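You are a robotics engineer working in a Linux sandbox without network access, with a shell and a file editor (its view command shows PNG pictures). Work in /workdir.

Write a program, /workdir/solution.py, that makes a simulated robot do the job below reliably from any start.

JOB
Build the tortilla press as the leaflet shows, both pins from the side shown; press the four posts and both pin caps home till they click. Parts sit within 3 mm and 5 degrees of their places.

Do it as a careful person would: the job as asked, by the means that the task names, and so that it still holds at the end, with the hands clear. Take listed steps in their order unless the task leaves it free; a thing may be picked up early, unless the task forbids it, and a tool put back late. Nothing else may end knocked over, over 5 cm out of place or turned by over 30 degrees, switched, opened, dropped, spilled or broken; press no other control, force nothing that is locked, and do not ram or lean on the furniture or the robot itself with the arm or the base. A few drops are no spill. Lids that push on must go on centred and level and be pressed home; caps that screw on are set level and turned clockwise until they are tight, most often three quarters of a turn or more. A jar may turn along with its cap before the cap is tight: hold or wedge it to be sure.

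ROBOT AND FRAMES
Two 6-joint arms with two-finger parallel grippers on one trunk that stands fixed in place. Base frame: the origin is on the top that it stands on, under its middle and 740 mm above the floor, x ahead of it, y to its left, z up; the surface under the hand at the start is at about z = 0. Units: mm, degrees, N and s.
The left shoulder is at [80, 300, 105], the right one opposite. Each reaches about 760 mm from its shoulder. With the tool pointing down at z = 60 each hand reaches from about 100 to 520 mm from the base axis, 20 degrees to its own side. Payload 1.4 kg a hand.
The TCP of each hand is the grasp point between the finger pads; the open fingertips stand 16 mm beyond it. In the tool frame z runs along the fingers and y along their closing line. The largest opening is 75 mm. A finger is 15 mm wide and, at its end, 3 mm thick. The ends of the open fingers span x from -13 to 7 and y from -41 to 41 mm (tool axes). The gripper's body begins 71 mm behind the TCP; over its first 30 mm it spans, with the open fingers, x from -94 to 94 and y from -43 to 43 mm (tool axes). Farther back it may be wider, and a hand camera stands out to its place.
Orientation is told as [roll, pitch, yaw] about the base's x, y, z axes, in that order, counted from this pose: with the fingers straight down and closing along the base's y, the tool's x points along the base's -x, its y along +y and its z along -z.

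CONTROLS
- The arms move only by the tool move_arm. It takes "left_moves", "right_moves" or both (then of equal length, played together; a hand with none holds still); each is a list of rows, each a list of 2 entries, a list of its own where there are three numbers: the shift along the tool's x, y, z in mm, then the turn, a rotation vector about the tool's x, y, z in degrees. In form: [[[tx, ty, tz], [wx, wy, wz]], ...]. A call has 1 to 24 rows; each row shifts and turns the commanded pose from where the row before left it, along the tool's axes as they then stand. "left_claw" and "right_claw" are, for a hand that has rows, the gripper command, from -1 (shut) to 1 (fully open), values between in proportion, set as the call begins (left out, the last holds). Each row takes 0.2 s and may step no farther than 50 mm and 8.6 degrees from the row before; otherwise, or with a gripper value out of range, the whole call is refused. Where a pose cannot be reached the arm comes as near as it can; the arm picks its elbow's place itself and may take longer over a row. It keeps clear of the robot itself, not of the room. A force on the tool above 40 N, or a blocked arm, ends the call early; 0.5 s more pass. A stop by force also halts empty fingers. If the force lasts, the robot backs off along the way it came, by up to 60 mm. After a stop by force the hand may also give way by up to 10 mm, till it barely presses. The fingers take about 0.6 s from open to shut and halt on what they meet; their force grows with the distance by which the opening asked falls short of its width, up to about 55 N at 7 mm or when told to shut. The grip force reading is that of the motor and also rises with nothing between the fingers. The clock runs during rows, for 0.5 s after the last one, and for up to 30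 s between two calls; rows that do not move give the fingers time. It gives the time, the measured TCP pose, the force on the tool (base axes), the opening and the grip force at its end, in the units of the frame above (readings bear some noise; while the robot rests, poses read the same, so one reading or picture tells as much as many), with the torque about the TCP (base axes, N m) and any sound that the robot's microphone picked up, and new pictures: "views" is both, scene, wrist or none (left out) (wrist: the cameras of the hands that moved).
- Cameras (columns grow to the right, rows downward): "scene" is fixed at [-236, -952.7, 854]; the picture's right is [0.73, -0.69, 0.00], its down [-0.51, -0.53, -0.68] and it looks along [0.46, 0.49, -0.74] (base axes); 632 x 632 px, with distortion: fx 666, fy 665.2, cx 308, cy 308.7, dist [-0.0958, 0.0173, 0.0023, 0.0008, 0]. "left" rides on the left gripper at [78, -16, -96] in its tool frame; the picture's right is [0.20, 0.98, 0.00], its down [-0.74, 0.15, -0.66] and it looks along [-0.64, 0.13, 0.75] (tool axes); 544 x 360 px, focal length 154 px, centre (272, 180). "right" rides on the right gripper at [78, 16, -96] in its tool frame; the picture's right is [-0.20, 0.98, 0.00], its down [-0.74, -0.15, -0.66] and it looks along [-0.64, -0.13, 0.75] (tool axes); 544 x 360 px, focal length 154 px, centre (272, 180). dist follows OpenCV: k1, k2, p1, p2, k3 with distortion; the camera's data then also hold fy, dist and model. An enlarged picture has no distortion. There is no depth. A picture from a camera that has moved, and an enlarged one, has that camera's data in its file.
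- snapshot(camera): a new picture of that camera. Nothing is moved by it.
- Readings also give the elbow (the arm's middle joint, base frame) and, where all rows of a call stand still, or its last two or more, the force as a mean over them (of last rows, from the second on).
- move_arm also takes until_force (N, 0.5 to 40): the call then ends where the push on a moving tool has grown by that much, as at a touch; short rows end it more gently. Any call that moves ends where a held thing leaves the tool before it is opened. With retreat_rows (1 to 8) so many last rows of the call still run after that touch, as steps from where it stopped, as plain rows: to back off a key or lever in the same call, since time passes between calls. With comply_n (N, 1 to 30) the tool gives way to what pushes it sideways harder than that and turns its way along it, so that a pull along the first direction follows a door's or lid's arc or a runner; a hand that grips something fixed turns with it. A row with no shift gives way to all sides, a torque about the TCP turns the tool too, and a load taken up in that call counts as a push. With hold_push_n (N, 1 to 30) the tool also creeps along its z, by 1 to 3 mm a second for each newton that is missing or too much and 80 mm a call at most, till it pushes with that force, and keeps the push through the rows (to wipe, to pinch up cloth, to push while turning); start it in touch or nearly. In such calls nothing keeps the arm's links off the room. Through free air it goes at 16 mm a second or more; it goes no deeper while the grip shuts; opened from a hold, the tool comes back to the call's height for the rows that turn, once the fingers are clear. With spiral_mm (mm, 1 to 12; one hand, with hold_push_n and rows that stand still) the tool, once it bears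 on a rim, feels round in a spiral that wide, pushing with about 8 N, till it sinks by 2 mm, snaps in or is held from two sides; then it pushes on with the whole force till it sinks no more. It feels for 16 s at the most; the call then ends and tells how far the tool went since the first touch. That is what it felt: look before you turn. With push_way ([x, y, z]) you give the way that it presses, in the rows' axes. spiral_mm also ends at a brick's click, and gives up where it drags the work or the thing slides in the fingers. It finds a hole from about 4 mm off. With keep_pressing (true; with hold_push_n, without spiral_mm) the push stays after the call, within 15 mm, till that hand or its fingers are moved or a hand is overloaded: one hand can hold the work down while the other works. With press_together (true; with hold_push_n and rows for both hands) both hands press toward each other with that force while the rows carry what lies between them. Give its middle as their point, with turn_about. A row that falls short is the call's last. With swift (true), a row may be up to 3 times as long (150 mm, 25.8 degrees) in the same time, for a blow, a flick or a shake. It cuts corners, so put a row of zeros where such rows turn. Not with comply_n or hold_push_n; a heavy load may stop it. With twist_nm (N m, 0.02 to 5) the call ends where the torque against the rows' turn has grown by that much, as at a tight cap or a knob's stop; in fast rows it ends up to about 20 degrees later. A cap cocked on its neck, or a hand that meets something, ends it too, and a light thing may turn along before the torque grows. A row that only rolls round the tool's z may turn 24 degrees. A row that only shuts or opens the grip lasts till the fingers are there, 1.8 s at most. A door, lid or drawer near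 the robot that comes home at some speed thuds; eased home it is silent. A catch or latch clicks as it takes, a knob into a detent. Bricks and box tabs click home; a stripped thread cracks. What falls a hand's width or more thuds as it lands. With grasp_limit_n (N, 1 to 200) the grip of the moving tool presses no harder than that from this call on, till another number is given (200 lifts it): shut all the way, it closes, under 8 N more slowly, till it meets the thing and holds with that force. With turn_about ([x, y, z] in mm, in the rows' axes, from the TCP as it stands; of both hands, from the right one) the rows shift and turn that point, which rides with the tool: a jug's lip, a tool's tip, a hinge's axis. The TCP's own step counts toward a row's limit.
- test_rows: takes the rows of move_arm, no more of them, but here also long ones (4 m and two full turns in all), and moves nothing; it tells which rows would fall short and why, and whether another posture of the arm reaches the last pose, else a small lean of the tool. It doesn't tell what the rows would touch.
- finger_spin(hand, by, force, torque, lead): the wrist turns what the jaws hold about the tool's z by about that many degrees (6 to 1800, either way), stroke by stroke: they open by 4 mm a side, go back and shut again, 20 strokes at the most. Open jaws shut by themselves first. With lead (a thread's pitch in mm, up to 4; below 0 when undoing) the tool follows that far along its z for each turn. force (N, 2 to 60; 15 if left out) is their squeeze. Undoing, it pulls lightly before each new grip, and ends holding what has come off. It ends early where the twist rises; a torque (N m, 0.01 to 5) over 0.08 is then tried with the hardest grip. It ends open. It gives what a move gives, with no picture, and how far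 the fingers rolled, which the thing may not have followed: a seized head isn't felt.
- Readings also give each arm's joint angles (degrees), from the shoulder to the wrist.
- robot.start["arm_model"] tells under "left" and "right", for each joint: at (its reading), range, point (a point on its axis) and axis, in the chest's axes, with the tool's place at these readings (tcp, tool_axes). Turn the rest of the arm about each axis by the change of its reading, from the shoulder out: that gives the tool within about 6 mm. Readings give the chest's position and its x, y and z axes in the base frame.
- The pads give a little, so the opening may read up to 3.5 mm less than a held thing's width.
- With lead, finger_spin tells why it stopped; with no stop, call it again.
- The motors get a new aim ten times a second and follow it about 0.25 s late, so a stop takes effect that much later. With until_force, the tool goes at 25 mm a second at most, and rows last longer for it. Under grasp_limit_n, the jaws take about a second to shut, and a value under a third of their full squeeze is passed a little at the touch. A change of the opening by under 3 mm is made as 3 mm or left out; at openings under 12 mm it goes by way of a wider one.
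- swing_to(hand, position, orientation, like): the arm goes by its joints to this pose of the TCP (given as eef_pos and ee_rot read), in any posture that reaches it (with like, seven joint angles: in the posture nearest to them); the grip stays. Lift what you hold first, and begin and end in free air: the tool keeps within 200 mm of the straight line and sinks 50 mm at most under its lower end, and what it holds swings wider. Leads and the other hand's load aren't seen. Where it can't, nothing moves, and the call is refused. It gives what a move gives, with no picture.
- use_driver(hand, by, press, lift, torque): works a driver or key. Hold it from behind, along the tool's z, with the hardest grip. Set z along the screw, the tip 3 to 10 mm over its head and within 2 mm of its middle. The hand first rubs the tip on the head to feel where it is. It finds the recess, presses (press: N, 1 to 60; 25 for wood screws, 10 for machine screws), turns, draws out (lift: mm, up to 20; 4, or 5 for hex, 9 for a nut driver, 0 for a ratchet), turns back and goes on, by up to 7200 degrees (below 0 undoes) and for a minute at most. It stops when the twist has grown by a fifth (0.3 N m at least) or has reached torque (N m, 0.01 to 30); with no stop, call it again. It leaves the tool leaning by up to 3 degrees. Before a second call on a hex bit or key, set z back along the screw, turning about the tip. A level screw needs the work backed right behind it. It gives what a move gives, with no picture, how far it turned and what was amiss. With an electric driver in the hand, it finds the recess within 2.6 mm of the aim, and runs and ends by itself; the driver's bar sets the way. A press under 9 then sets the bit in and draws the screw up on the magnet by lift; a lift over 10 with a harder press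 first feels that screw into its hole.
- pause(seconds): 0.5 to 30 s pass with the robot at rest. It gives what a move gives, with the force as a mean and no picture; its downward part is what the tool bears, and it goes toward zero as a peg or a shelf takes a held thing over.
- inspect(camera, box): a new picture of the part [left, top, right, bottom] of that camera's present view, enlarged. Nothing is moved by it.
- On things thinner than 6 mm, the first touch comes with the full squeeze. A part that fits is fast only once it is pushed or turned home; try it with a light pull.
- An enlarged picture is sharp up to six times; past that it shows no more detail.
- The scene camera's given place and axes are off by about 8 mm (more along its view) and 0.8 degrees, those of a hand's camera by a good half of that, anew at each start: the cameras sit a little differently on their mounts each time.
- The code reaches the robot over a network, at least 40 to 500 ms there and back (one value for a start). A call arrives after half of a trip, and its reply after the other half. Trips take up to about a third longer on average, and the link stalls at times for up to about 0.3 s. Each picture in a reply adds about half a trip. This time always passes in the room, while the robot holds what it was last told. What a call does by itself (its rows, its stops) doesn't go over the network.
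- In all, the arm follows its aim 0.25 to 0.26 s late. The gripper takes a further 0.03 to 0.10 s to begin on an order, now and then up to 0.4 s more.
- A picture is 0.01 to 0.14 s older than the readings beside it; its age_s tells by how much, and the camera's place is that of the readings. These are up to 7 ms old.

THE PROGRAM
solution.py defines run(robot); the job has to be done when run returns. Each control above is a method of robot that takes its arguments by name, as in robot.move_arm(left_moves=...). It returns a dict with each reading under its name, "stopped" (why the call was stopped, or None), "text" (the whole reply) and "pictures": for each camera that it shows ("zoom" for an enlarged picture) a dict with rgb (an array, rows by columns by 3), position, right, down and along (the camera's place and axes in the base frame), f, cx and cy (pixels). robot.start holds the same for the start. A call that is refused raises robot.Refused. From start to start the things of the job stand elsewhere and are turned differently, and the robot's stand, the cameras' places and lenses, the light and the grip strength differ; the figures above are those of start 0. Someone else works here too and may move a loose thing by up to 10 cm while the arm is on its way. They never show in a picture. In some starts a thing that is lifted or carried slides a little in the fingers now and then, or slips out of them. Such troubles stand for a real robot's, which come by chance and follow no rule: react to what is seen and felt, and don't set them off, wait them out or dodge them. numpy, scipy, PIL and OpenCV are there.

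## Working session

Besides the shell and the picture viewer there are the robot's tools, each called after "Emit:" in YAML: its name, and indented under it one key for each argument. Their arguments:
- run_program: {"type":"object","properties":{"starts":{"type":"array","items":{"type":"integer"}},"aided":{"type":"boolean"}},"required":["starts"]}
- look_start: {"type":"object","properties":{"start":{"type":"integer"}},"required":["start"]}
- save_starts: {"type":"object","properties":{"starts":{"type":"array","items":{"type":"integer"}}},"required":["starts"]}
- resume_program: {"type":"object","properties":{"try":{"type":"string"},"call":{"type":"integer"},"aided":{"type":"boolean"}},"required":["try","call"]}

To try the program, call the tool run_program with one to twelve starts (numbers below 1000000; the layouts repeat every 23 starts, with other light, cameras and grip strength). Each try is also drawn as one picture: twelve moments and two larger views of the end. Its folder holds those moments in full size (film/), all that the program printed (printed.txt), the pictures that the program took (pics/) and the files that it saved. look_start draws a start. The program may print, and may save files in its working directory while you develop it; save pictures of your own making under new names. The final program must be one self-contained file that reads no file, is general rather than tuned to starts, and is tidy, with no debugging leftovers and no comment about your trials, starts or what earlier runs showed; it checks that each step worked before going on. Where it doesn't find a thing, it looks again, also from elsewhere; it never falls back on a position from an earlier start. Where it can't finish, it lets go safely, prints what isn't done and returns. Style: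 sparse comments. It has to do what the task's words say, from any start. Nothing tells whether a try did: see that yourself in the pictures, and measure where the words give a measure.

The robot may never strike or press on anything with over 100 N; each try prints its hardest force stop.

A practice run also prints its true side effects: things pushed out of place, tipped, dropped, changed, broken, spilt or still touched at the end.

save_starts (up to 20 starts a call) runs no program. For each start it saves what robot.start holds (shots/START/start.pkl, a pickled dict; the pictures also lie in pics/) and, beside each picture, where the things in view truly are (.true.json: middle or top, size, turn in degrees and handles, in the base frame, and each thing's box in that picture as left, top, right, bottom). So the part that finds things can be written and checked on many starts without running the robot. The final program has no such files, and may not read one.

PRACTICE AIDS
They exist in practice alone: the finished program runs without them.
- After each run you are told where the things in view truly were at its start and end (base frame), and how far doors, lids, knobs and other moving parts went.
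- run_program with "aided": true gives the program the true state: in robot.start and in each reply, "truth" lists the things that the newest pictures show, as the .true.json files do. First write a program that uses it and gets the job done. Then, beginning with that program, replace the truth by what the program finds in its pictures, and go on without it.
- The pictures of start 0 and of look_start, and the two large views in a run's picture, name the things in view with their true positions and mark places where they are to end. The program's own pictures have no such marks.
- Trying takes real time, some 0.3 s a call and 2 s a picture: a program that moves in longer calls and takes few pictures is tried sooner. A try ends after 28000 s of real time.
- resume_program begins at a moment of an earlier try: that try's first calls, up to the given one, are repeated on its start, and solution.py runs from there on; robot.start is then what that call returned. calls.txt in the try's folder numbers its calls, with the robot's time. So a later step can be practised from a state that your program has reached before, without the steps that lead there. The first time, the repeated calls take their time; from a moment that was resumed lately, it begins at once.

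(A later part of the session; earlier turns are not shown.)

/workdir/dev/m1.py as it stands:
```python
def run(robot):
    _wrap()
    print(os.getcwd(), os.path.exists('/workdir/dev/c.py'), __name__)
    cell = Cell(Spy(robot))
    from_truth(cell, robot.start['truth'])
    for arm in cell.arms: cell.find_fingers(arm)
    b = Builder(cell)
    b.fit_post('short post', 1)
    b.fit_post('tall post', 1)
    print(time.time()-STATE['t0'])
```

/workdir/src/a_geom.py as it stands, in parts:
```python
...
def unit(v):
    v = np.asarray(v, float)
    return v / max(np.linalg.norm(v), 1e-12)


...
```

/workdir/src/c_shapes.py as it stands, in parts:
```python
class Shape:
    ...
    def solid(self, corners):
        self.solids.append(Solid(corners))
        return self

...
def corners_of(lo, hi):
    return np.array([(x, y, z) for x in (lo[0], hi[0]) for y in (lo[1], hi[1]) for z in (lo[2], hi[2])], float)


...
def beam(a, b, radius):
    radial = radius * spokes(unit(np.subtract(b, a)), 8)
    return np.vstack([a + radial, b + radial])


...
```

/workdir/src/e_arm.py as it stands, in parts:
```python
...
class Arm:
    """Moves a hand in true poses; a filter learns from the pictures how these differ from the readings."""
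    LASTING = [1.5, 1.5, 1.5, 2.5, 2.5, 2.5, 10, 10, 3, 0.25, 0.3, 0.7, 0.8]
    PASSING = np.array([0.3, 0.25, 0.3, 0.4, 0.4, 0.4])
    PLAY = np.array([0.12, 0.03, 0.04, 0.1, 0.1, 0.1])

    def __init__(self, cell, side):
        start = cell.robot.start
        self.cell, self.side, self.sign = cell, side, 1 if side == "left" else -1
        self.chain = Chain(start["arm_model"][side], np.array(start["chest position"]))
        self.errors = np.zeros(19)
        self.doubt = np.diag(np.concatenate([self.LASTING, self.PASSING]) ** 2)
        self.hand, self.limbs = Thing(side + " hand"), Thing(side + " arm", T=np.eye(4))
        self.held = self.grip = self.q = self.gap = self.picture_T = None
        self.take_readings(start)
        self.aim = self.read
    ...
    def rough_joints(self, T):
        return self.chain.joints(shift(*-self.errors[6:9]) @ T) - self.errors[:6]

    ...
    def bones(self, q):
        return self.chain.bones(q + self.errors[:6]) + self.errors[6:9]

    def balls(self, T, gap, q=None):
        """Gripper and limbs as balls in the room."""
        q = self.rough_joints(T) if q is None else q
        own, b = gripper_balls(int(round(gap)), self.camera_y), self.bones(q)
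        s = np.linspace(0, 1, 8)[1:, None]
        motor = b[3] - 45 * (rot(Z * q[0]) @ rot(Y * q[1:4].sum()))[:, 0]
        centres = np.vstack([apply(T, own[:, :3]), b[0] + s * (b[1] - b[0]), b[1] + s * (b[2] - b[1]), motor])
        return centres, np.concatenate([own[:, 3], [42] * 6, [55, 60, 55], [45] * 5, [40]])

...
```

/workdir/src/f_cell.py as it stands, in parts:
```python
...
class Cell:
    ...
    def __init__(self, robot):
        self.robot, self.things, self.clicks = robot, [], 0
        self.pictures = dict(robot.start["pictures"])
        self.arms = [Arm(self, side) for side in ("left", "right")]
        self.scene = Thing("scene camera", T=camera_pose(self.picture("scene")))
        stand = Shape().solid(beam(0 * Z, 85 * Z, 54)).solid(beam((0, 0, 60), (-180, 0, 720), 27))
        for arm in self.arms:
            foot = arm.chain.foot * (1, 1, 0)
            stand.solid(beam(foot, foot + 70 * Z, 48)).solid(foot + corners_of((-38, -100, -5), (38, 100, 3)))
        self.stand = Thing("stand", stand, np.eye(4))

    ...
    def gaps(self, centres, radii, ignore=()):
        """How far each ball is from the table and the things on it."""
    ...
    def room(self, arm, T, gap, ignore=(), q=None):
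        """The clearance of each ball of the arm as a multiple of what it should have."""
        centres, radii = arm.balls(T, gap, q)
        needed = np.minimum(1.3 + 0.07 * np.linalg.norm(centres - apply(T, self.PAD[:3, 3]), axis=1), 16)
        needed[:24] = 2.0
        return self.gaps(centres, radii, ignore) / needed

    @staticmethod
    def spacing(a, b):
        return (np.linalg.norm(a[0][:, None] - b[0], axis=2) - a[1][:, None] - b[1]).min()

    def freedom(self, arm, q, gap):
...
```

View /workdir/dev/o.jpg

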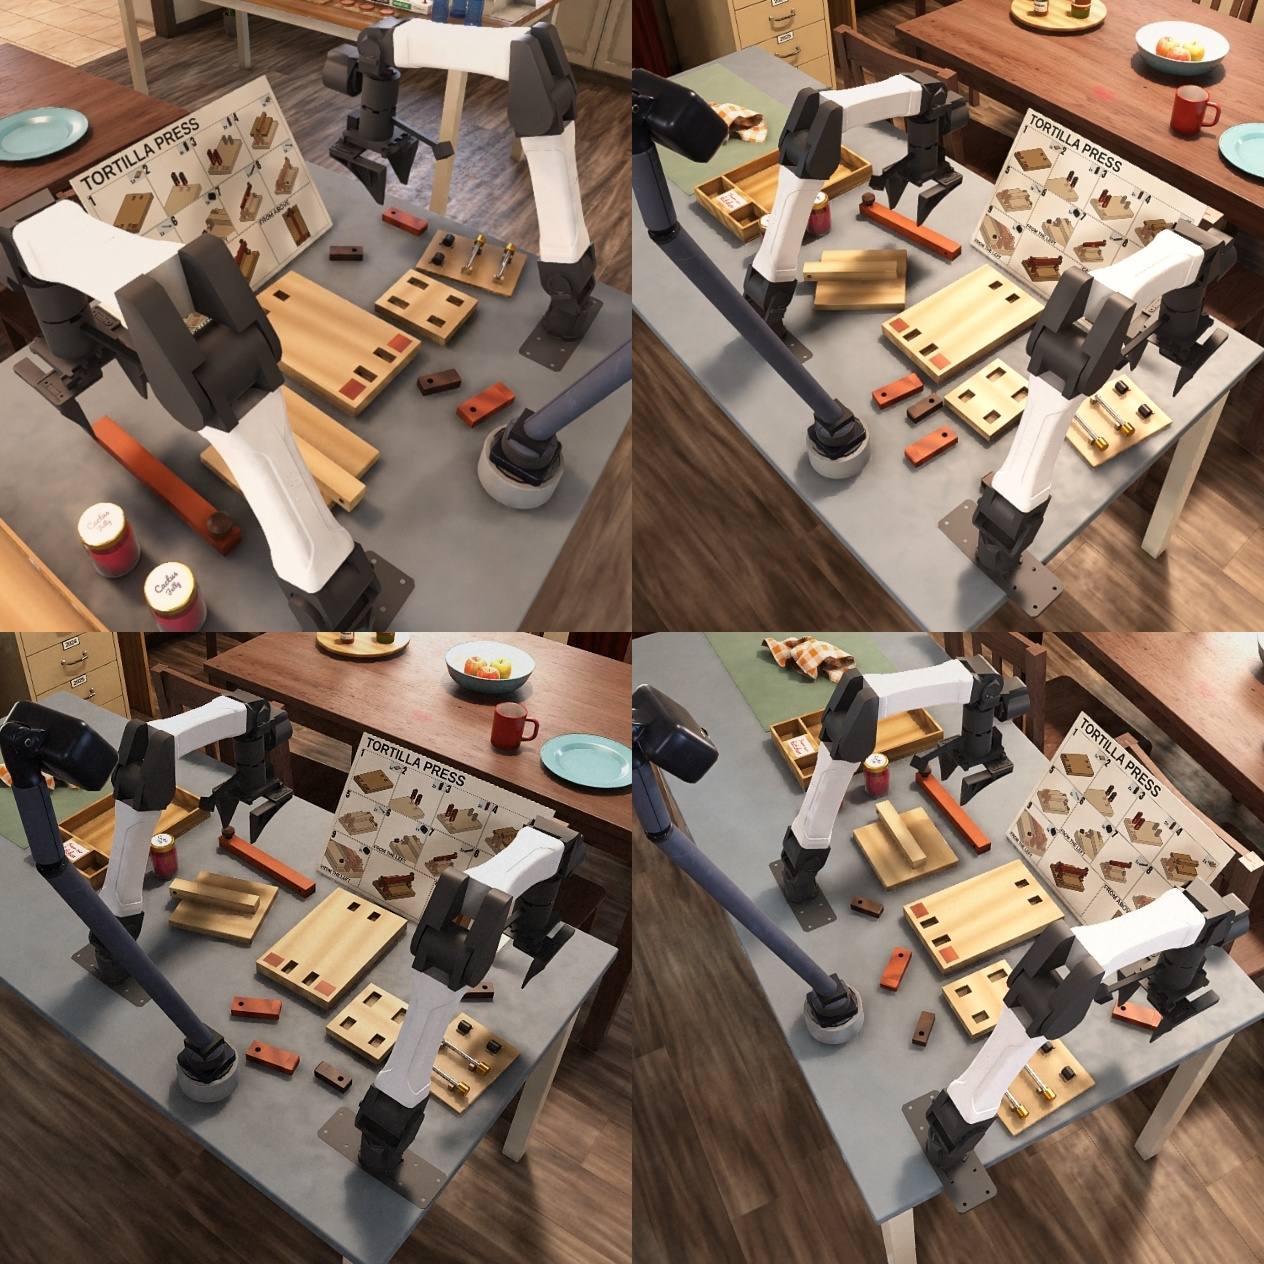

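```bash
cd /workdir; python3 - <<'EOF'
import re
def sub(f,a,b):
    s=open(f).read(); assert s.count(a)==1,(f,a,s.count(a)); open(f,'w').write(s.replace(a,b))
sub('src/f_cell.py',"stand.solid(beam(foot, foot + 70 * Z, 48)).solid(foot + corners_of((-38, -100, -5), (38, 100, 3)))","stand.solid(foot + corners_of((-35, -104, 30), (34, 104, 58)))")
sub('src/f_cell.py',"""        needed[:24] = 2.0
        return self.gaps(centres, radii, ignore) / needed
""","""        needed[:24] = 2.0
        gaps, (shoulder, elbow) = self.gaps(centres, radii, ignore), arm.bones(q)[:2]
        P, axis = centres[:-Arm.LIMB_BALLS] - shoulder, unit(elbow - shoulder)
        own = np.linalg.norm(P - np.outer(np.maximum(P @ axis, 0), axis), axis=1) - radii[:len(P)] - 40
        gaps[:len(P)] = np.minimum(gaps[:len(P)], own)
        return gaps / needed
""")
sub('src/f_cell.py',"""        centres, radii = arm.balls(T, gap, q)
        needed""","""        q = arm.rough_joints(T) if q is None else q
        centres, radii = arm.balls(T, gap, q)
        needed""")
sub('src/e_arm.py',"""    def balls(self, T, gap, q=None):
        \"\"\"Gripper and limbs as balls in the room.\"\"\"
        q = self.rough_joints(T) if q is None else q
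""","""    def balls(self, T, gap, q):
        \"\"\"Gripper and limbs as balls in the room.\"\"\"
""")
sub('src/e_arm.py',"""0.1, 0.1, 0.1])

""","""0.1, 0.1, 0.1])
    LIMB_BALLS = 15

""")
EOF
cat > dev/sub.py <<'EOF'
def sub(f,a,b):
    f='/workdir/'+f
    s=open(f).read(); assert s.count(a)==1,(f,a,s.count(a)); open(f,'w').write(s.replace(a,b))
EOF
cd dev; time python3 pl.py $(seq 0 22) | cut -c1-200
```

```text
0 short post [ 398. -738.    8.] | r w24/37 tilt -30>-30 to [ 287. -374.   45.] | r w24/37 tilt 30>-60 to [ 304. -305.   79.] | r w24/37 tilt 0>0 to [ 388. -342.   69.] 0.4s
0 short post [ 102. -501.    8.] | r w24/37 tilt 0>0 to [ 279. -434.   46.] | r w24/37 tilt 30>-60 to [ 304. -305.   79.] | r w24/37 tilt 0>0 to [ 388. -342.   69.] 2.1s
0 tall post [  69. -693.    8.] | r w32/45 tilt -30>60 to [ 305. -305.  104.] | r w32/45 tilt -7>-7 to [ 184. -346.   93.] 0.3s
0 tall post [ 402. -669.    8.] | r w32/45 tilt -30>60 to [ 305. -305.  104.] | r w32/45 tilt -7>-7 to [ 184. -346.   93.] 0.3s
1 short post [157. -69.   8.] | l w24/37 tilt -30>60 to [376.  36.  80.] | r w24/37 tilt -23>-23 to [446. -14.  68.] 0.3s
1 short post [ 440. -227.    8.] | r w24/37 tilt -30>60 to [371. -94.  80.] | r w24/37 tilt -23>-23 to [446. -14.  68.] 0.3s
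1 tall post [ 84. -74.   8.] | l w32/45 tilt -45>45 to [309. -83.  75.] | r w32/45 tilt -7>-7 to [242.  -3.  93.] 0.3s
1 tall post [ 410. -376.    8.] | r w32/45 tilt 0>0 to [343. -77.  46.] | r w32/45 tilt 38>-52 to [311. -90. 104.] | r w32/45 tilt -7>-7 to [242.  -3.  93.] 0.3s
2 short post [  70. -591.    8.] | r w24/37 tilt -30>60 to [ 365. -154.   80.] | r w24/37 tilt 0>0 to [ 446. -195.   69.] 0.3s
2 short post [ 475. -356.    8.] | r w24/37 tilt -30>60 to [ 365. -154.   80.] | r w24/37 tilt 0>0 to [ 446. -195.   69.] 0.3s
2 tall post [ 385. -374.    8.] | r w32/45 tilt 0>0 to [ 345. -297.   46.] | r w32/45 tilt 30>-60 to [ 311. -163.  103.] | r w32/45 tilt -7>-7 to [ 242. -194.   93.] 0.9s
2 tall post [ 461. -478.    8.] | r w32/45 tilt -8>-8 to [ 345. -265.   46.] | r w32/45 tilt 30>-60 to [ 311. -163.  103.] | r w32/45 tilt -7>-7 to [ 242. -194.   93.] 0.7s
3 short post [ 134. -226.    8.] | r w60/71 tilt 17>17 to [343.  20.  46.] | l w24/37 tilt 30>-60 to [324.  83.  79.] | l w24/37 tilt 7>7 to [446.  91.  69.] 0.9s
3 short post [157. -29.   8.] | r w24/37 tilt 8>8 to [343.  21.  46.] | r w24/37 tilt 38>-52 to [310.  67.  80.] | l w24/37 tilt 7>7 to [446.  91.  69.] 1.0s
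3 tall post [113. -94.   8.] | r w32/45 tilt -30>60 to [324.   9.  73.] | l w32/45 tilt -7>-7 to [243. 103.  93.] 0.6s
3 tall post [148.  30.   8.] | r w32/45 tilt -30>60 to [324.   9.  73.] | l w32/45 tilt -7>-7 to [243. 103.  93.] 0.5s
4 short post [ 423. -159.    8.] | r w24/37 tilt 0>0 to [340.  21.  46.] | r w24/37 tilt 30>-60 to [311.  59.  79.] | l w24/37 tilt 7>7 to [440.  95.  69.] 0.9s
4 short post [ 125. -147.    8.] | r w24/37 tilt -45>45 to [306.  72.  82.] | l w16/29 tilt -7>-7 to [438.  94.  69.] 0.4s
4 tall post [136.  21.   8.] | l w32/45 tilt -30>60 to [315. 136. 104.] | l w32/45 tilt -7>-7 to [236.  96.  93.] 0.3s
4 tall post [389. -65.   8.] | r w32/45 tilt -8>-8 to [339.  19.  46.] | l w32/45 tilt 30>-60 to [305. 131. 103.] | l w32/45 tilt -7>-7 to [236.  96.  93.] 0.9s
5 short post [ 435. -125.    8.] | r w24/37 tilt -15>-15 to [357.  16.  46.] | l w24/37 tilt 30>-60 to [338.  79.  79.] | l w24/37 tilt 7>7 to [459.  91.  69.] 0.7s
5 tall post [123.  84.   8.] | l w32/45 tilt -30>60 to [335. 134. 104.] | l w32/45 tilt -7>-7 to [255.  96.  93.] 0.3s
5 tall post [107. -52.   8.] | r w32/45 tilt -30>60 to [324. 125. 104.] | l w32/45 tilt -7>-7 to [255.  96.  93.] 0.3s
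6 short post [ 390. -463.    8.] | r w24/37 tilt -30>60 to [ 328. -264.   80.] | r w24/37 tilt 0>0 to [ 459. -307.   69.] 0.3s
6 short post [  57. -504.    8.] | r w24/37 tilt 0>0 to [ 354. -260.   46.] | r w24/37 tilt 38>-52 to [ 329. -337.   61.] | r w24/37 tilt 0>0 to [ 459. -307.   69.] 1.4s
6 tall post [ 452. -659.    8.] | r w32/45 tilt -38>52 to [ 329. -264.   74.] | r w16/29 tilt -7>-7 to [ 253. -301.   93.] 0.4s
6 tall post [ 382. -532.    8.] | r w32/45 tilt 0>0 to [ 360. -279.   46.] | r w32/45 tilt 38>-52 to [ 330. -317.   73.] | r w16/29 tilt -7>-7 to [ 253. -301.   93.] 0.6s
7 short post [ 123. -159.    8.] | r w24/37 tilt 8>8 to [358. -26.  46.] | r w24/37 tilt 30>-60 to [336.  12.  60.] | l w16/29 tilt -15>-15 to [453.  50.  69.] 1.0s
7 short post [ 433. -241.    8.] | r w24/37 tilt 0>0 to [366. -44.  46.] | r w24/37 tilt 38>-52 to [332.  11.  80.] | l w16/29 tilt -15>-15 to [453.  50.  69.] 0.5s
7 tall post [ 91. -58.   8.] | l w32/45 tilt 0>0 to [356.  73.  46.] | l w32/45 tilt 30>-60 to [323.  86.  72.] | l w32/45 tilt -7>-7 to [252.  46.  93.] 1.0s
7 tall post [153.  35.   8.] | l w32/45 tilt -30>60 to [321.  71. 104.] | l w16/29 tilt -7>-7 to [251.  43.  93.] 0.3s
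8 short post [  92. -468.    8.] | r w24/37 tilt 30>-60 to [ 336. -161.   60.] | r w24/37 tilt 0>0 to [ 419. -202.   69.] 0.4s
8 short post [ 472. -502.    8.] | r w24/37 tilt -30>60 to [ 339. -159.   80.] | r w24/37 tilt 0>0 to [ 419. -202.   69.] 0.4s
8 tall post [ 416. -374.    8.] | r w32/45 tilt 0>0 to [ 315. -270.   46.] | r w32/45 tilt 30>-60 to [ 330. -282.  103.] | r w32/45 tilt -7>-7 to [ 215. -194.   93.] 0.8s
8 tall post [ 153. -425.    8.] | r w32/39 tilt 0>0 to [ 317. -238.   46.] | r w32/45 tilt 30>-60 to [ 330. -282.  103.] | r w32/45 tilt -7>-7 to [ 215. -194.   93.] 1.7s
9 short post [ 446. -213.    8.] | r w24/37 tilt -8>-8 to [342. -12.  46.] | l w24/37 tilt 30>-60 to [367.  57.  79.] | l w16/29 tilt -15>-15 to [440.  15.  69.] 1.5s
9 short post [ 122. -121.    8.] | r w24/37 tilt 0>0 to [351. -78.  46.] | r w24/37 tilt 30>-60 to [314. -21.  79.] | l w16/29 tilt -15>-15 to [440.  15.  69.] 2.5s
9 tall post [154.  17.   8.] | r w32/45 tilt -30>60 to [306.  46. 104.] | l w32/45 tilt -7>-7 to [239.  14.  93.] 0.3s
9 tall post [ 410. -145.    8.] | r w32/45 tilt 0>0 to [344. -59.  46.] | r w32/45 tilt 38>-52 to [312. -74. 104.] | r w32/45 tilt -7>-7 to [239.   9.  93.] 0.4s
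10 short post [406. 209.   8.] | l w24/37 tilt 0>0 to [346. 137.  46.] | l w24/37 tilt 38>-52 to [319.  80.  61.] | l w24/37 tilt 7>7 to [440.  95.  69.] 0.6s
10 short post [145. -96.   8.] | l w24/37 tilt -8>-8 to [339.  22.  46.] | r w24/37 tilt 30>-60 to [311.  59.  79.] | l w24/37 tilt 7>7 to [440.  95.  69.] 1.4s
10 tall post [  53. -113.    8.] | l w32/45 tilt 0>0 to [351. 100.  46.] | l w32/45 tilt 30>-60 to [305. 131. 103.] | l w32/45 tilt -7>-7 to [236.  96.  93.] 1.8s
10 tall post [426. -90.   8.] | r w32/45 tilt -30>60 to [304. 127. 104.] | l w32/45 tilt -7>-7 to [236.  96.  93.] 0.4s
11 short post [204. 227.   8.] | l w24/37 tilt 0>0 to [346.  87.  46.] | l w24/37 tilt 30>-60 to [305.  64.  79.] | l w24/37 tilt 7>7 to [440.  95.  69.] 1.1s
11 short post [145. 151.   8.] | r w24/37 tilt -30>60 to [322.   7.  80.] | l w24/37 tilt -7>-7 to [440.  96.  69.] 0.4s
11 tall post [391. -98.   8.] | l w32/45 tilt -30>60 to [306. 120. 104.] | l w32/45 tilt -7>-7 to [236.  96.  93.] 0.3s
11 tall post [ 415. -209.    8.] | r w32/45 tilt 23>-68 to [303.  68.  71.] | l w32/45 tilt -7>-7 to [236.  96.  93.] 0.4s
12 short post [ 398. -541.    8.] | r w24/37 tilt -38>52 to [ 308. -393.   81.] | r w24/37 tilt 0>0 to [ 440. -307.   69.] 0.4s
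12 short post [ 372. -467.    8.] | r w24/37 tilt -30>60 to [ 308. -267.   80.] | r w24/37 tilt 0>0 to [ 440. -307.   69.] 0.5s
12 tall post [ 119. -603.    8.] | r w32/45 tilt 0>0 to [ 340. -300.   46.] | r w32/45 tilt 38>-52 to [ 311. -320.  104.] | r w16/29 tilt -7>-7 to [ 234. -306.   93.] 0.7s
12 tall post [ 130. -427.    8.] | r w32/45 tilt 23>-68 to [ 305. -269.  102.] | r w16/29 tilt -7>-7 to [ 234. -306.   93.] 0.3s
13 short post [155. 196.   8.] | l w24/37 tilt 15>15 to [339. 118.  46.] | l w24/37 tilt 30>-60 to [305.  64.  79.] | l w24/37 tilt 7>7 to [440.  95.  69.] 0.7s
13 short post [126. -93.   8.] | r w24/37 tilt -38>52 to [322.   7.  62.] | l w24/37 tilt -7>-7 to [440.  96.  69.] 0.4s
13 tall post [ 469. -247.    8.] | r w32/45 tilt 30>-60 to [319. 114. 103.] | l w32/45 tilt -7>-7 to [236.  96.  93.] 0.3s
13 tall post [139.  40.   8.] | l w32/45 tilt -30>60 to [306. 120. 104.] | l w32/45 tilt -7>-7 to [236.  96.  93.] 0.3s
14 short post [ 148. -226.    8.] | r w24/37 tilt 23>-68 to [259.  35.  78.] | l w24/37 tilt -15>-15 to [396.  13.  69.] 0.6s
14 short post [ 227. -257.    8.] | r w24/31 tilt 0>0 to [284. -51.  46.] | r w24/37 tilt 38>-52 to [272. -28.  80.] | l w24/37 tilt -15>-15 to [396.  13.  69.] 2.3s
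14 tall post [ 425. -280.    8.] | r w32/45 tilt -30>60 to [278.  29. 104.] | l w32/45 tilt -7>-7 to [193.   7.  93.] 0.3s
14 tall post [ 79. -86.   8.] | l w32/45 tilt -30>60 to [280. -64. 104.] | r w32/45 tilt -7>-7 to [193.   2.  93.] 0.3s
15 short post [ 441. -419.    8.] | r w24/37 tilt 0>0 to [ 340. -179.   46.] | r w24/37 tilt 30>-60 to [ 358. -176.   79.] | r w24/37 tilt 7>7 to [ 440. -108.   69.] 1.2s
15 short post [142. -71.   8.] | r w24/37 tilt -30>60 to [ 315. -141.   80.] | r w24/37 tilt 0>0 to [ 440. -106.   69.] 0.5s
15 tall post [ 347. -296.    8.] | r w32/39 tilt 0>0 to [ 340. -147.   46.] | r w32/45 tilt 30>-60 to [ 308. -194.  103.] | r w32/45 tilt -7>-7 to [ 236. -109.   93.] 2.7s
15 tall post [ 437. -273.    8.] | r w32/45 tilt -30>60 to [ 311. -195.  104.] | r w32/45 tilt -7>-7 to [ 236. -109.   93.] 0.3s
16 short post [150. 102.   8.] | l w24/37 tilt 0>0 to [354. 150.  46.] | l w24/37 tilt 38>-52 to [334.  90.  61.] | l w24/37 tilt 7>7 to [455. 110.  69.] 1.5s
16 short post [93. 37.  8.] | r w24/37 tilt 8>8 to [358.  31.  46.] | l w24/37 tilt -38>52 to [332. 145.  81.] | l w24/37 tilt 7>7 to [455. 110.  69.] 0.9s
16 tall post [432. -87.   8.] | r w32/45 tilt -30>60 to [318. 137. 104.] | l w32/45 tilt -7>-7 to [251. 104.  93.] 0.4s
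16 tall post [ 354. -104.    8.] | l w32/45 tilt -30>60 to [329. 146. 104.] | l w32/45 tilt -7>-7 to [251. 104.  93.] 0.3s
17 short post [129. -12.   8.] | r w24/37 tilt -38>52 to [318. -45.  81.] | l w24/37 tilt -15>-15 to [440.  48.  69.] 0.4s
17 short post [ 247. -385.    8.] | r w24/37 tilt 30>-60 to [315.   9.  79.] | l w16/29 tilt -15>-15 to [437.  44.  69.] 0.6s
17 tall post [ 443. -154.    8.] | r w32/45 tilt -8>-8 to [339.  18.  46.] | l w32/45 tilt 30>-60 to [308.  84. 103.] | l w32/45 tilt -7>-7 to [236.  46.  93.] 0.7s
17 tall post [ 346. -109.    8.] | r w32/39 tilt -8>-8 to [328. -13.  46.] | l w32/45 tilt 30>-60 to [308.  84. 103.] | l w32/45 tilt -7>-7 to [236.  46.  93.] 1.3s
18 short post [ 136. -219.    8.] | r w24/37 tilt 0>0 to [ 337. -288.   46.] | r w24/37 tilt 30>-60 to [ 305. -302.   79.] | r w24/37 tilt 0>0 to [ 437. -214.   69.] 2.1s
18 short post [ 361. -406.    8.] | r w24/37 tilt 0>0 to [ 337. -306.   46.] | r w24/37 tilt 30>-60 to [ 305. -302.   79.] | r w24/37 tilt 0>0 to [ 437. -214.   69.] 1.4s
18 tall post [  49. -442.    8.] | r w32/45 tilt 22>22 to [ 337. -285.   46.] | r w32/45 tilt 30>-60 to [ 305. -192.  103.] | r w32/45 tilt -7>-7 to [ 233. -217.   93.] 1.0s
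18 tall post [ 445. -374.    8.] | r w32/45 tilt -30>60 to [ 308. -193.  104.] | r w32/45 tilt -7>-7 to [ 233. -217.   93.] 0.3s
19 short post [ 410. -176.    8.] | r w24/37 tilt -30>60 to [369. -95.  80.] | r w16/29 tilt -15>-15 to [437.  -6.  69.] 0.6s
19 short post [ 340. -224.    8.] | r w60/71 tilt 0>0 to [340.  19.  46.] | l w24/37 tilt 38>-52 to [315. -74.  80.] | r w16/29 tilt -15>-15 to [437.  -6.  69.] 1.7s
19 tall post [ 445. -346.    8.] | r w32/45 tilt -30>60 to [304. -83. 104.] | r w32/45 tilt -7>-7 to [236.  -9.  93.] 0.3s
19 tall post [138. -69.   8.] | r w32/45 tilt 0>0 to [351. -60.  46.] | r w32/45 tilt 30>-60 to [308. -94. 103.] | r w32/45 tilt -7>-7 to [236.  -9.  93.] 1.5s
20 short post [ 485. -395.    8.] | r w24/37 tilt -15>-15 to [328. -74.  46.] | l w24/37 tilt 30>-60 to [309. -55.  60.] | r w24/37 tilt -7>-7 to [ 429. -103.   69.] 2.1s
20 short post [ 124. -436.    8.] | r w24/37 tilt 30>-60 to [ 297. -186.   79.] | r w24/37 tilt -7>-7 to [ 429. -103.   69.] 0.5s
20 tall post [ 435. -270.    8.] | r w32/45 tilt 0>0 to [ 326. -170.   46.] | r w32/45 tilt 30>-60 to [ 295. -129.  103.] | r w32/45 tilt -7>-7 to [225. -96.  93.] 1.3s
20 tall post [ 102. -165.    8.] | r w32/45 tilt 8>8 to [ 326. -170.   46.] | r w32/45 tilt 30>-60 to [ 295. -129.  103.] | r w32/45 tilt -7>-7 to [225. -96.  93.] 2.1s
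21 short post [415. -71.   8.] | r w24/37 tilt -30>60 to [330.  29.  80.] | l w16/29 tilt 0>0 to [199.  73.  69.] 0.4s
21 short post [127. -74.   8.] | r w24/37 tilt 23>-68 to [329.  81.  78.] | l w24/37 tilt 0>0 to [199.  73.  69.] 0.6s
21 tall post [ 438. -284.    8.] | r w32/45 tilt 0>0 to [298.  44.  46.] | r w32/45 tilt 30>-60 to [327. 136. 103.] | l w16/29 tilt -15>-15 to [400.  66.  93.] 0.8s
21 tall post [  32. -140.    8.] | r w32/45 tilt -8>-8 to [299.  42.  46.] | r w32/45 tilt 30>-60 to [327. 136. 103.] | l w16/29 tilt -15>-15 to [400.  66.  93.] 1.7s
22 short post [ 392. -165.    8.] | r w24/37 tilt 0>0 to [345. -33.  46.] | r w24/37 tilt 38>-52 to [309.  21.  80.] | l w16/29 tilt -15>-15 to [432.  53.  69.] 0.8s
22 short post [ 117. -147.    8.] | r w24/37 tilt 8>8 to [333. -18.  46.] | r w24/37 tilt 30>-60 to [309.  20.  79.] | l w16/29 tilt -15>-15 to [432.  53.  69.] 1.2s
22 tall post [ 231. -351.    8.] | r w32/45 tilt 0>0 to [333. -18.  46.] | r w32/45 tilt 30>-60 to [314.  76. 103.] | l w32/45 tilt -7>-7 to [230.  59.  93.] 1.2s
22 tall post [147.  11.   8.] | l w32/45 tilt -30>60 to [310.  97. 104.] | l w32/45 tilt -7>-7 to [230.  59.  93.] 0.3s
real	1m14.361s
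user	1m10.111s
sys	0m3.893s
```

```bash
cd /workdir; cat src/*.py dev/hooks.py dev/m1.py > solution.py
```

```text
(no output)
```

Emit:
run_program:
  starts: [13]
  aided: true

```text
start 13: the program crashed; ended at 137 s after 84 calls; force stops 0; side effects: none; picture: runs/011_start13/film.png
truly, at the start (base frame, mm): press base middle [340.0, 70.0, 14.0], turned -90.0 degrees; press lid middle [290.0, 314.0, 21.0], turned -2.0 degrees; press lever middle [425.0, 349.0, 25.0], turned 2.0 degrees; hinge pin middle [186.0, -273.0, 22.0], turned 5.0 degrees; hinge pin middle [240.0, -268.0, 22.0], turned 5.0 degrees; short post middle [155.0, 196.0, 8.0], turned -51.0 degrees; short post middle [126.0, -93.0, 8.0], turned 45.0 degrees; tall post middle [469.0, -247.0, 8.0], turned -49.0 degrees; tall post middle [139.0, 40.0, 8.0], turned -137.0 degrees; pin cap middle [290.0, -225.0, 17.0], turned -175.0 degrees; pin cap middle [295.0, -285.0, 17.0], turned -175.0 degrees; pin board middle [240.0, -265.0, 11.0], turned -85.0 degrees; cactus jelly jar middle [320.0, 495.0, 41.0], turned -90.0 degrees; post rack middle [255.0, -95.0, 10.0], turned -90.0 degrees; cactus jelly jar middle [210.0, 495.0, 41.0], turned -90.0 degrees; tortilla press leaflet middle [595.0, 33.0, 133.0], turned -89.0 degrees
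truly, at the end (base frame, mm): press base middle [340.0, 70.0, 14.0], turned -90.0 degrees; press lid middle [290.0, 314.0, 21.0], turned -2.0 degrees; press lever middle [425.0, 349.0, 25.0], turned 2.0 degrees; hinge pin middle [186.0, -273.0, 22.0], turned 5.0 degrees; hinge pin middle [240.0, -268.0, 22.0], turned 5.0 degrees; short post middle [439.0, 116.0, 35.0], turned 141.0 degrees; short post middle [126.0, -93.0, 8.0], turned 45.0 degrees; tall post middle [469.0, -247.0, 8.0], turned -49.0 degrees; tall post middle [96.0, 69.0, 8.0], turned -132.0 degrees; post rack middle [255.0, -95.0, 10.0], turned -90.0 degrees; pin board middle [240.0, -265.0, 11.0], turned -85.0 degrees; tortilla press leaflet middle [595.0, 33.0, 133.0], turned -89.0 degrees; cactus jelly jar middle [210.0, 495.0, 41.0], turned -90.0 degrees
/workdir/runs/011_start13 True <run_path>
  post err [-0.88  1.34 47.51 -0.28 -0.58 -0.54]
  post err [ 0.58  0.85 18.48 -0.38 -0.1   0.35]
  post err [-0.13  1.33 18.23  0.23  0.24  0.  ]
  post err [-0.59 -0.93 19.42 -0.11 -0.06 -0.01]
12 [-0.78 -0.45 14.63 -0.02 -0.06 -0.01] [1.5 0.5 1.1] None 0
6 [ 0.24 -1.01 11.89 -0.22 -0.17  0.11] [ 3.1 -1.3  5. ] None 0
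0 [-0.84 -1.71 10.43 -0.83 -0.27  0.23] [ 2.3  1.4 13.8] None 0
  post err [ 0.02 -0.75 11.84 -0.57 -0.23  0.34]
10 [ 0.01 -0.96 11.43 -0.67 -0.23  0.34] [-3.1  4.4 13.7] None 0
15 [-0.1  -0.97 11.31 -0.77 -0.13  0.32] [-0.2  3.8 15.4] None 0
20 [-0.38 -1.36 10.38 -0.98 -0.24  0.43] [ 0.3  5.2 20.2] None 0
25 [-0.89 -1.24  9.14 -1.19 -0.15  0.51] [-1.7  6.7 24.6] None 0
30 [-3.02 -0.83  3.39 -1.4   0.15  0.45] [ 0.   8.1 29.4] None 0
['t: 122.8', "left joints allow a turn about the tool's z of: [240.0, 0.0]"]
  post err [ 0.52  3.81  4.6  -1.12 -0.15  1.02]
Traceback (most recent call last):
  File "solution.py", line 1362, in run
    b.fit_post('tall post', 1)
    ~~~~~~~~~~^^^^^^^^^^^^^^^^
  File "solution.py", line 1216, in fit_post
    self.pick(post, steps[0])
    ~~~~~~~~~^^^^^^^^^^^^^^^^
  File "solution.py", line 1150, in pick
    raise Trouble(f"the {part.name} has moved")
<run_path>.Trouble: the tall post has moved
```

```bash
cd /workdir; cat runs/011_start13/log.txt | cut -c1-230; cat > dev/os.py <<'EOF'
import sys,glob,cv2,numpy as np
d=sorted(glob.glob('/workdir/runs/'+sys.argv[1]+'*'))[-1]
lo,hi=(int(sys.argv[2]),int(sys.argv[3])) if len(sys.argv)>3 else (0,9999)
cols=int(sys.argv[4]) if len(sys.argv)>4 else 3
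F=[f for f in sorted(glob.glob(d+'/o[0-9]*.jpg')) if lo<=int(f[-10:-6])<=hi]
W=min(544,1632//cols); H=W*360//544
o=np.zeros((H*-(-len(F)//cols),W*min(cols,len(F)),3),np.uint8)
for k,f in enumerate(F):
    im=cv2.imread(f); s=min(W/im.shape[1],H/im.shape[0]); im=cv2.resize(im,None,fx=s,fy=s,interpolation=cv2.INTER_AREA)[:H,:W]
    cv2.putText(im,f[-10:-4],(3,14),0,.5,(0,255,255),1)
    o[k//cols*H:k//cols*H+im.shape[0],k%cols*W:k%cols*W+im.shape[1]]=im
cv2.imwrite('/workdir/dev/o.jpg',o,[1,90]); print(d,len(F))
EOF
mv dev/os.py dev/ov.py; python3 dev/ov.py 011 0 999 4
```

```text
[2]    mv l 2 t 1.8 [398.7, 297.3, 132.7] F [-0.3, -0.6, 0.7] gap 24.0 {'left_claw': -0.36}  
[3] fingers left True [ 1.39 -2.17 -4.51  0.07 -0.57  0.25]
[5]    mv r 2 t 5.1 [399.5, -298.2, 131.0] F [-0.7, -0.4, -0.5] gap 24.2 {'right_claw': -0.36}  
[6] fingers right True [-2.85 -1.84 -3.62  0.03  0.35  0.32]
[6] plan short post 25.5 0.3s | l w24/37 tilt 15>15 to [339. 118.  46.] | l w24/37 tilt 30>-60 to [305.  64.  79.] | l w24/37 tilt 7>7 to [440.  95.  69.]
[7]    mv r 10 t 9.6 [193.2, -488.2, 190.2] F [1.6, -2.3, 3.0] gap 24.2   
[8]    mv l 9 t 12.3 [155.2, 194.9, 62.2] F [1.9, -0.5, 1.5] gap 37.0 {'left_claw': -0.01}  
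[9] obs ['l'] ['0.91 short post'] short post: [ 7.6 -1.2  2.6 -0.3  1.1  1.4]
[10]    mv l 3 t 14.4 [150.8, 193.5, 41.0] F [0.0, 0.6, 0.8] gap 37.0   
[11]    mv l 1 t 15.4 [148.8, 192.8, 40.5] F [0.7, 0.5, 0.0] gap 37.0   
[12] obs ['l'] ['0.93 short post'] short post: [-0.5 -0.1  0.2  0.1  0.  -1.3]
[13]    mv l 1 t 17.1 [148.2, 190.7, 39.0] F [1.3, 0.2, 1.6] gap 37.0   
[14]    mv l 1 t 18.1 [148.4, 192.3, 38.3] F [2.7, -0.6, 0.1] gap 37.0   
[15]    mv l 5 t 19.9 [149.9, 192.1, 19.1] F [-0.9, -0.6, 3.0] gap 37.0   
[16]    mv l 1 t 20.9 [149.4, 191.9, 19.1] F [2.4, -4.9, 5.8] gap 37.0   
[17]    mv l 2 t 22.3 [149.1, 192.3, 18.9] F [-0.4, -1.8, 4.2] gap 23.5 {'left_claw': -1.0}  
[18]    mv l 5 t 24.1 [149.6, 192.2, 53.6] F [0.4, 0.2, -2.4] gap 23.5   
[19]    mv l 12 t 27.4 [330.2, 113.7, 85.3] F [-0.7, -0.6, 2.5] gap 23.5   
[20] obs ['l'] ['0.88 short post'] press base: [ 1.6  3.1  0.9 -1.7  1.7  1.1] short post: [-0.2  0.   0.7  0.8  0.   0.1]
[21]    mv l 5 t 30.0 [335.9, 120.0, 53.6] F [-0.9, 0.6, 1.0] gap 23.5   
[22]    mv l 1 t 31.0 [334.4, 119.0, 51.2] F [3.7, -3.8, -0.9] gap 23.5   
[23] obs ['l'] ['0.93 short post'] press base: [ 0.  -0.3  0.2 -0.   0.1 -0.1] short post: [-0.3  0.  -0.   0.   0.  -0.1]
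[24]    mv l 1 t 32.8 [334.2, 119.3, 48.4] F [-2.2, 2.7, 0.0] gap 23.5   
[25]    mv l 4 t 34.4 [334.8, 119.6, 44.3] F [-2.5, 1.9, 0.1] gap 23.5   
[26]    mv l 2 t 35.8 [334.0, 119.4, 43.4] F [1.0, -0.7, 0.1] gap 36.5 {'left_claw': -0.01}  
[27]    mv l 6 t 37.8 [333.5, 120.3, 82.3] F [1.6, 0.3, -2.0] gap 36.5   
[27] plan short post 18.2 0.1s | l w24/37 tilt 30>-60 to [306. 121.  79.] | l w24/37 tilt 7>8 to [441.  98.  69.]
[28]    mv l 24 t 43.8 [339.9, 139.1, 115.9] F [4.1, 0.0, 0.1] gap 36.5 {'left_claw': -0.01}  
[29]    mv l 3 t 45.2 [346.9, 142.0, 90.9] F [-0.5, 0.3, 1.1] gap 36.5 {'left_claw': -0.01}  
[30] obs ['l'] ['0.93 short post'] press base: [ 2.8 -1.5  2.3 -0.5  0.4  0.2] short post: [-1.3  2.1  0.2  0.8 -1.3  0.2]
[31]    mv l 3 t 47.3 [348.8, 142.4, 69.3] F [-3.4, 0.4, -0.8] gap 36.5   
[32]    mv l 1 t 48.3 [351.5, 143.7, 69.8] F [-4.7, -0.1, -0.7] gap 36.5   
[33]    mv l 1 t 49.3 [349.2, 142.3, 70.7] F [4.9, 0.8, -0.1] gap 36.5   
[34]    mv l 5 t 51.1 [349.5, 143.0, 52.2] F [0.6, 0.4, 1.7] gap 36.5   
[35]    mv l 1 t 52.1 [349.7, 143.3, 50.9] F [-3.1, 0.6, -0.5] gap 36.5   
[36]    mv l 2 t 53.5 [349.9, 142.7, 50.3] F [-3.0, -0.4, 0.0] gap 23.2 {'left_claw': -1.0}  
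[37]    mv l 5 t 55.4 [350.4, 142.2, 86.2] F [0.7, 0.5, -2.1] gap 23.2   
[38]    mv l 19 t 60.2 [301.3, 120.5, 113.6] F [-0.3, 1.1, 0.4] gap 23.2   
[39] obs ['l'] ['0.88 short post'] press base: [ 1.2 -2.2  2.7 -0.8 -0.2 -0.4] short post: [ 0.6 -3.3 -1.2 -2.3 -0.2  0.9]
[40]    mv l 5 t 62.7 [304.6, 122.2, 87.2] F [-1.1, -3.1, 0.0] gap 23.2   
[41]    mv l 1 t 63.7 [302.5, 121.2, 85.0] F [-0.5, -1.2, 0.9] gap 23.2   
[42] obs ['l'] ['0.90 short post'] press base: [-1.4 -1.8  0.   0.1 -0.  -0.4] short post: [0.  0.6 0.  0.8 0.1 0.4]
[43]    mv l 2 t 65.7 [301.0, 119.3, 81.6] F [0.0, 2.5, 0.9] gap 23.2   
[44]    mv l 4 t 67.3 [301.7, 118.5, 76.8] F [-0.3, -0.8, 3.4] gap 23.2   
[45]    mv l 2 t 68.7 [301.6, 119.4, 75.3] F [-1.1, 0.4, 0.1] gap 37.2 {'left_claw': -0.01}  
[46]    mv l 6 t 70.7 [302.0, 117.5, 115.3] F [0.8, 0.6, -2.1] gap 37.2   
[46] plan short post 8.8 0.0s | l w24/37 tilt 7>7 to [442.  97.  69.]
[47]    mv l 24 t 76.7 [308.8, 137.5, 156.2] F [-2.1, 1.7, -1.4] gap 37.2 {'left_claw': -0.01}  
[48]    mv l 4 t 78.4 [309.4, 124.8, 124.4] F [1.1, -2.7, 2.6] gap 37.2 {'left_claw': -0.01}  
[49] obs ['l'] ['0.93 short post'] press base: [-0.3 -0.6 -0.4 -0.5  0.4  0.8] short post: [-1.7  4.  -0.8  0.9  0.2 -0.9]
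[50]    mv l 4 t 80.8 [309.3, 122.6, 102.4] F [-0.9, 0.3, -0.7] gap 37.2   
[51]    mv l 5 t 82.6 [309.3, 121.3, 80.8] F [0.1, -0.2, 2.3] gap 37.2   
[52]    mv l 1 t 83.6 [309.3, 122.2, 81.7] F [2.6, -2.7, 0.7] gap 37.2   
[53]    mv l 2 t 85.0 [308.4, 121.3, 81.8] F [0.1, 1.0, 0.3] gap 23.2 {'left_claw': -1.0}  
[54]    mv l 5 t 86.8 [307.8, 121.4, 117.3] F [0.3, -0.4, -2.8] gap 23.2   
[55]    mv l 24 t 92.6 [358.7, 95.2, 121.8] F [0.8, -1.3, 1.1] gap 23.2   
[56]    mv l 9 t 95.2 [439.6, 95.4, 122.4] F [2.9, -1.2, 1.5] gap 23.2   
[57] obs ['l'] ['0.92 short post'] press base: [ 0.9 -0.2 -0.9 -0.1 -0.1  0.1] short post: [ 0.4  2.1 -1.6 -0.1 -0.5 -0.1]
[58]    mv l 5 t 97.7 [441.8, 93.9, 94.1] F [0.7, -1.4, 1.6] gap 23.2   
[59]    mv l 1 t 98.7 [441.7, 92.7, 94.0] F [-0.3, 1.0, 0.8] gap 23.2   
[60]    mv l 1 t 99.7 [441.3, 93.7, 93.1] F [3.3, 0.0, 1.1] gap 23.2   
[61] obs ['l'] ['0.95 short post'] press base: [-0.7 -0.8 -0.5 -0.   0.1 -0.2] short post: [ 0.  -0.1 -0.3 -0.4 -0.2  0.1]
[62]    mv l 1 t 101.4 [441.2, 92.6, 93.4] F [-3.9, 1.7, -0.3] gap 23.2   
[63]    mv l 1 t 102.4 [440.2, 92.8, 94.1] F [2.0, -0.4, 1.7] gap 23.2   
[64]    mv l 1 t 103.4 [440.4, 92.7, 93.1] F [-3.4, 1.9, -1.4] gap 23.2   
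[65] obs ['l'] ['0.94 short post'] press base: [-0.6 -0.5  0.  -0.1 -0.  -0.2] short post: [-0.1  0.1 -0.3 -0.   0.  -0.1]
[66]    mv l 1 t 105.1 [440.1, 92.0, 93.4] F [0.9, -0.9, 1.4] gap 23.2   
[67]    mv l 1 t 106.1 [440.5, 92.1, 92.0] F [4.0, -1.8, 0.5] gap 23.2   
[68]    mv l 1 t 107.3 [440.2, 92.0, 94.0] F [6.8, -1.9, 1.9] gap 23.2   
[69] obs ['l'] ['0.96 short post'] press base: [ 0.7  0.7 -0.3 -0.1 -0.   0.1] short post: [ 0.1  0.   0.1  0.1 -0.1  0.1]
[70]    mv l 5 t 109.8 [440.0, 92.4, 89.2] F [1.5, 0.5, 1.1] gap 23.2   
[71]    mv l 4 t 111.5 [440.9, 92.1, 86.5] F [3.1, -1.3, 5.0] gap 23.2   
[72]    mv l 4 t 113.0 [439.7, 92.1, 85.1] F [2.3, 1.4, 13.8] gap 23.2   
[73] obs ['l'] ['0.95 short post'] press base: [-1.1 -0.6 -1.1 -0.   0.2 -0.1] short post: [-0.2  0.2  0.   0.2  0.2  0. ]
[74]    mv l 5 t 115.6 [439.7, 92.0, 84.7] F [-3.1, 4.4, 13.7] gap 23.2 {'hold_push_n': 10, 'push_way': [-0.18, -0.02, 0.98]}  
[75]    mv l 5 t 117.4 [439.7, 92.1, 84.6] F [-0.2, 3.8, 15.4] gap 23.2 {'hold_push_n': 15, 'push_way': [-0.18, -0.02, 0.98]}  
[76]    mv l 5 t 119.2 [439.3, 92.0, 83.7] F [0.3, 5.2, 20.2] gap 23.2 {'hold_push_n': 20, 'push_way': [-0.18, -0.02, 0.98]}  
[77]    mv l 5 t 121.0 [438.9, 92.4, 82.5] F [-1.7, 6.7, 24.6] gap 23.2 {'hold_push_n': 25, 'push_way': [-0.19, -0.02, 0.98]}  
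[78]    mv l 5 t 122.8 [437.1, 93.1, 76.8] F [0.0, 8.1, 29.4] gap 23.2 {'hold_push_n': 30, 'push_way': [-0.19, -0.02, 0.98]}  
[79] obs ['l'] ['0.88 press base'] press base: [-4.2 -3.5 -0.5 -0.1  0.5 -0.4] short post: [-0.3  0.3 -0.2  0.2  0.2  0.1]
[80]    mv l 2 t 126.2 [440.0, 93.4, 87.2] F [0.3, -0.1, 0.4] gap 37.2 {'left_claw': -0.01}  
[81]    mv l 6 t 128.2 [442.2, 90.5, 100.2] F [-3.1, 2.0, -1.8] gap 37.2   
[81] plan tall post 17.4 0.1s | l w32/45 tilt -30>60 to [306. 119. 104.] | l w32/45 tilt -7>-8 to [236.  96.  93.]
[82]    mv l 24 t 134.2 [192.7, 72.1, 74.5] F [4.5, -2.1, 1.8] gap 45.2 {'left_claw': 0.2}  
[83]    mv l 7 t 136.4 [157.3, 64.9, 59.2] F [-1.0, 0.8, -0.8] gap 45.2 {'left_claw': 0.2}  
[84] obs ['l'] ['0.17 tall post', '0.21 tall post', '0.96 tall post'] tall post: [ 45.9   2.6 -14.6   1.3   4.7   0.4]
/workdir/runs/011_start13 15
```

View /workdir/dev/o.jpg

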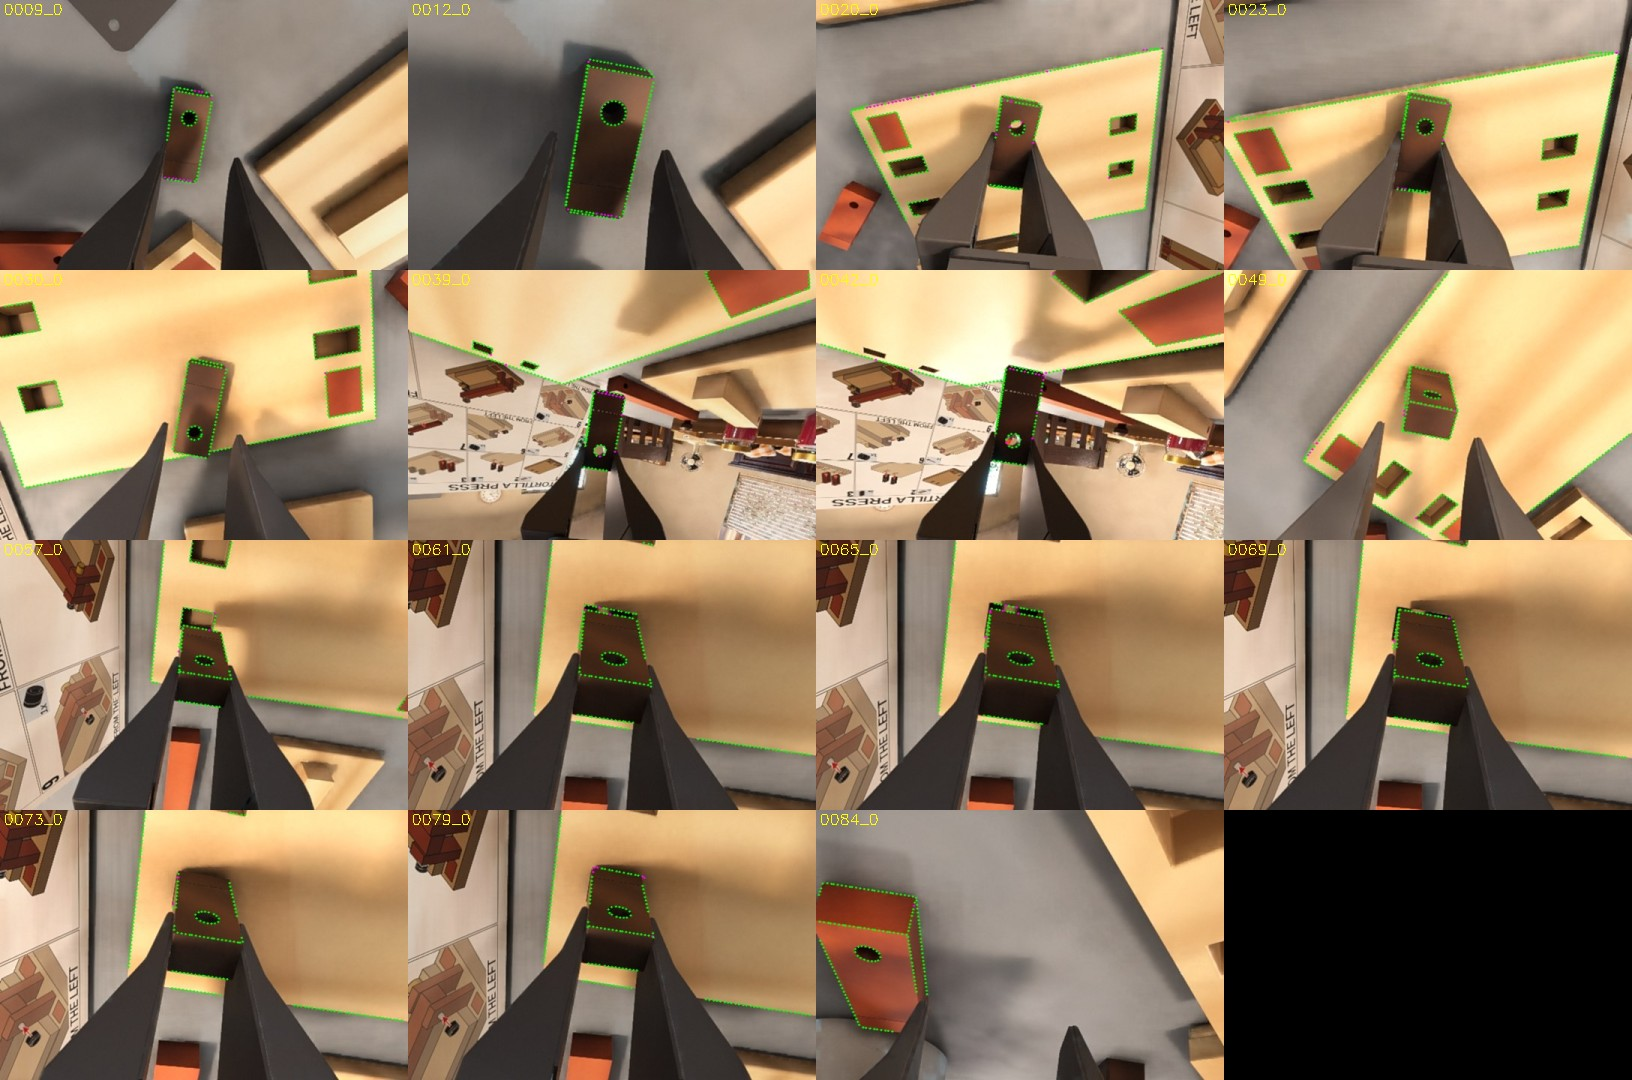

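```bash
cd /workdir; ls runs/011_start13/pics | grep png | tail -8; cat > dev/ps.py <<'EOF'
import sys,glob,cv2,numpy as np
d=sorted(glob.glob('/workdir/runs/'+sys.argv[1]+'*'))[-1]
F=sorted(glob.glob(d+'/pics/*.png'),key=lambda f:int(f.split('/')[-1].split('_')[0]))
F=eval('F['+sys.argv[2]+']')
x0,y0,x1,y1,k=map(int,sys.argv[3:8]) if len(sys.argv)>3 else (0,0,544,360,1)
ims=[cv2.resize(cv2.imread(f)[y0:y1,x0:x1],None,fx=k,fy=k,interpolation=cv2.INTER_CUBIC) for f in F]
H=max(i.shape[0] for i in ims); W=max(i.shape[1] for i in ims); cols=max(1,min(len(ims),1700//W))
o=np.zeros((H*-(-len(ims)//cols),W*cols,3),np.uint8)
for j,i in enumerate(ims): o[j//cols*H:j//cols*H+i.shape[0],j%cols*W:j%cols*W+i.shape[1]]=i
cv2.imwrite('/workdir/dev/o.jpg',o,[1,92])
EOF
python3 dev/ps.py 011 -4:-1 190 50 350 240 3
```

```text
062_zoom.png
072_zoom.png
077_zoom.png
082_zoom.png
086_zoom.png
091_zoom.png
098_zoom.png
105_zoom.png
```

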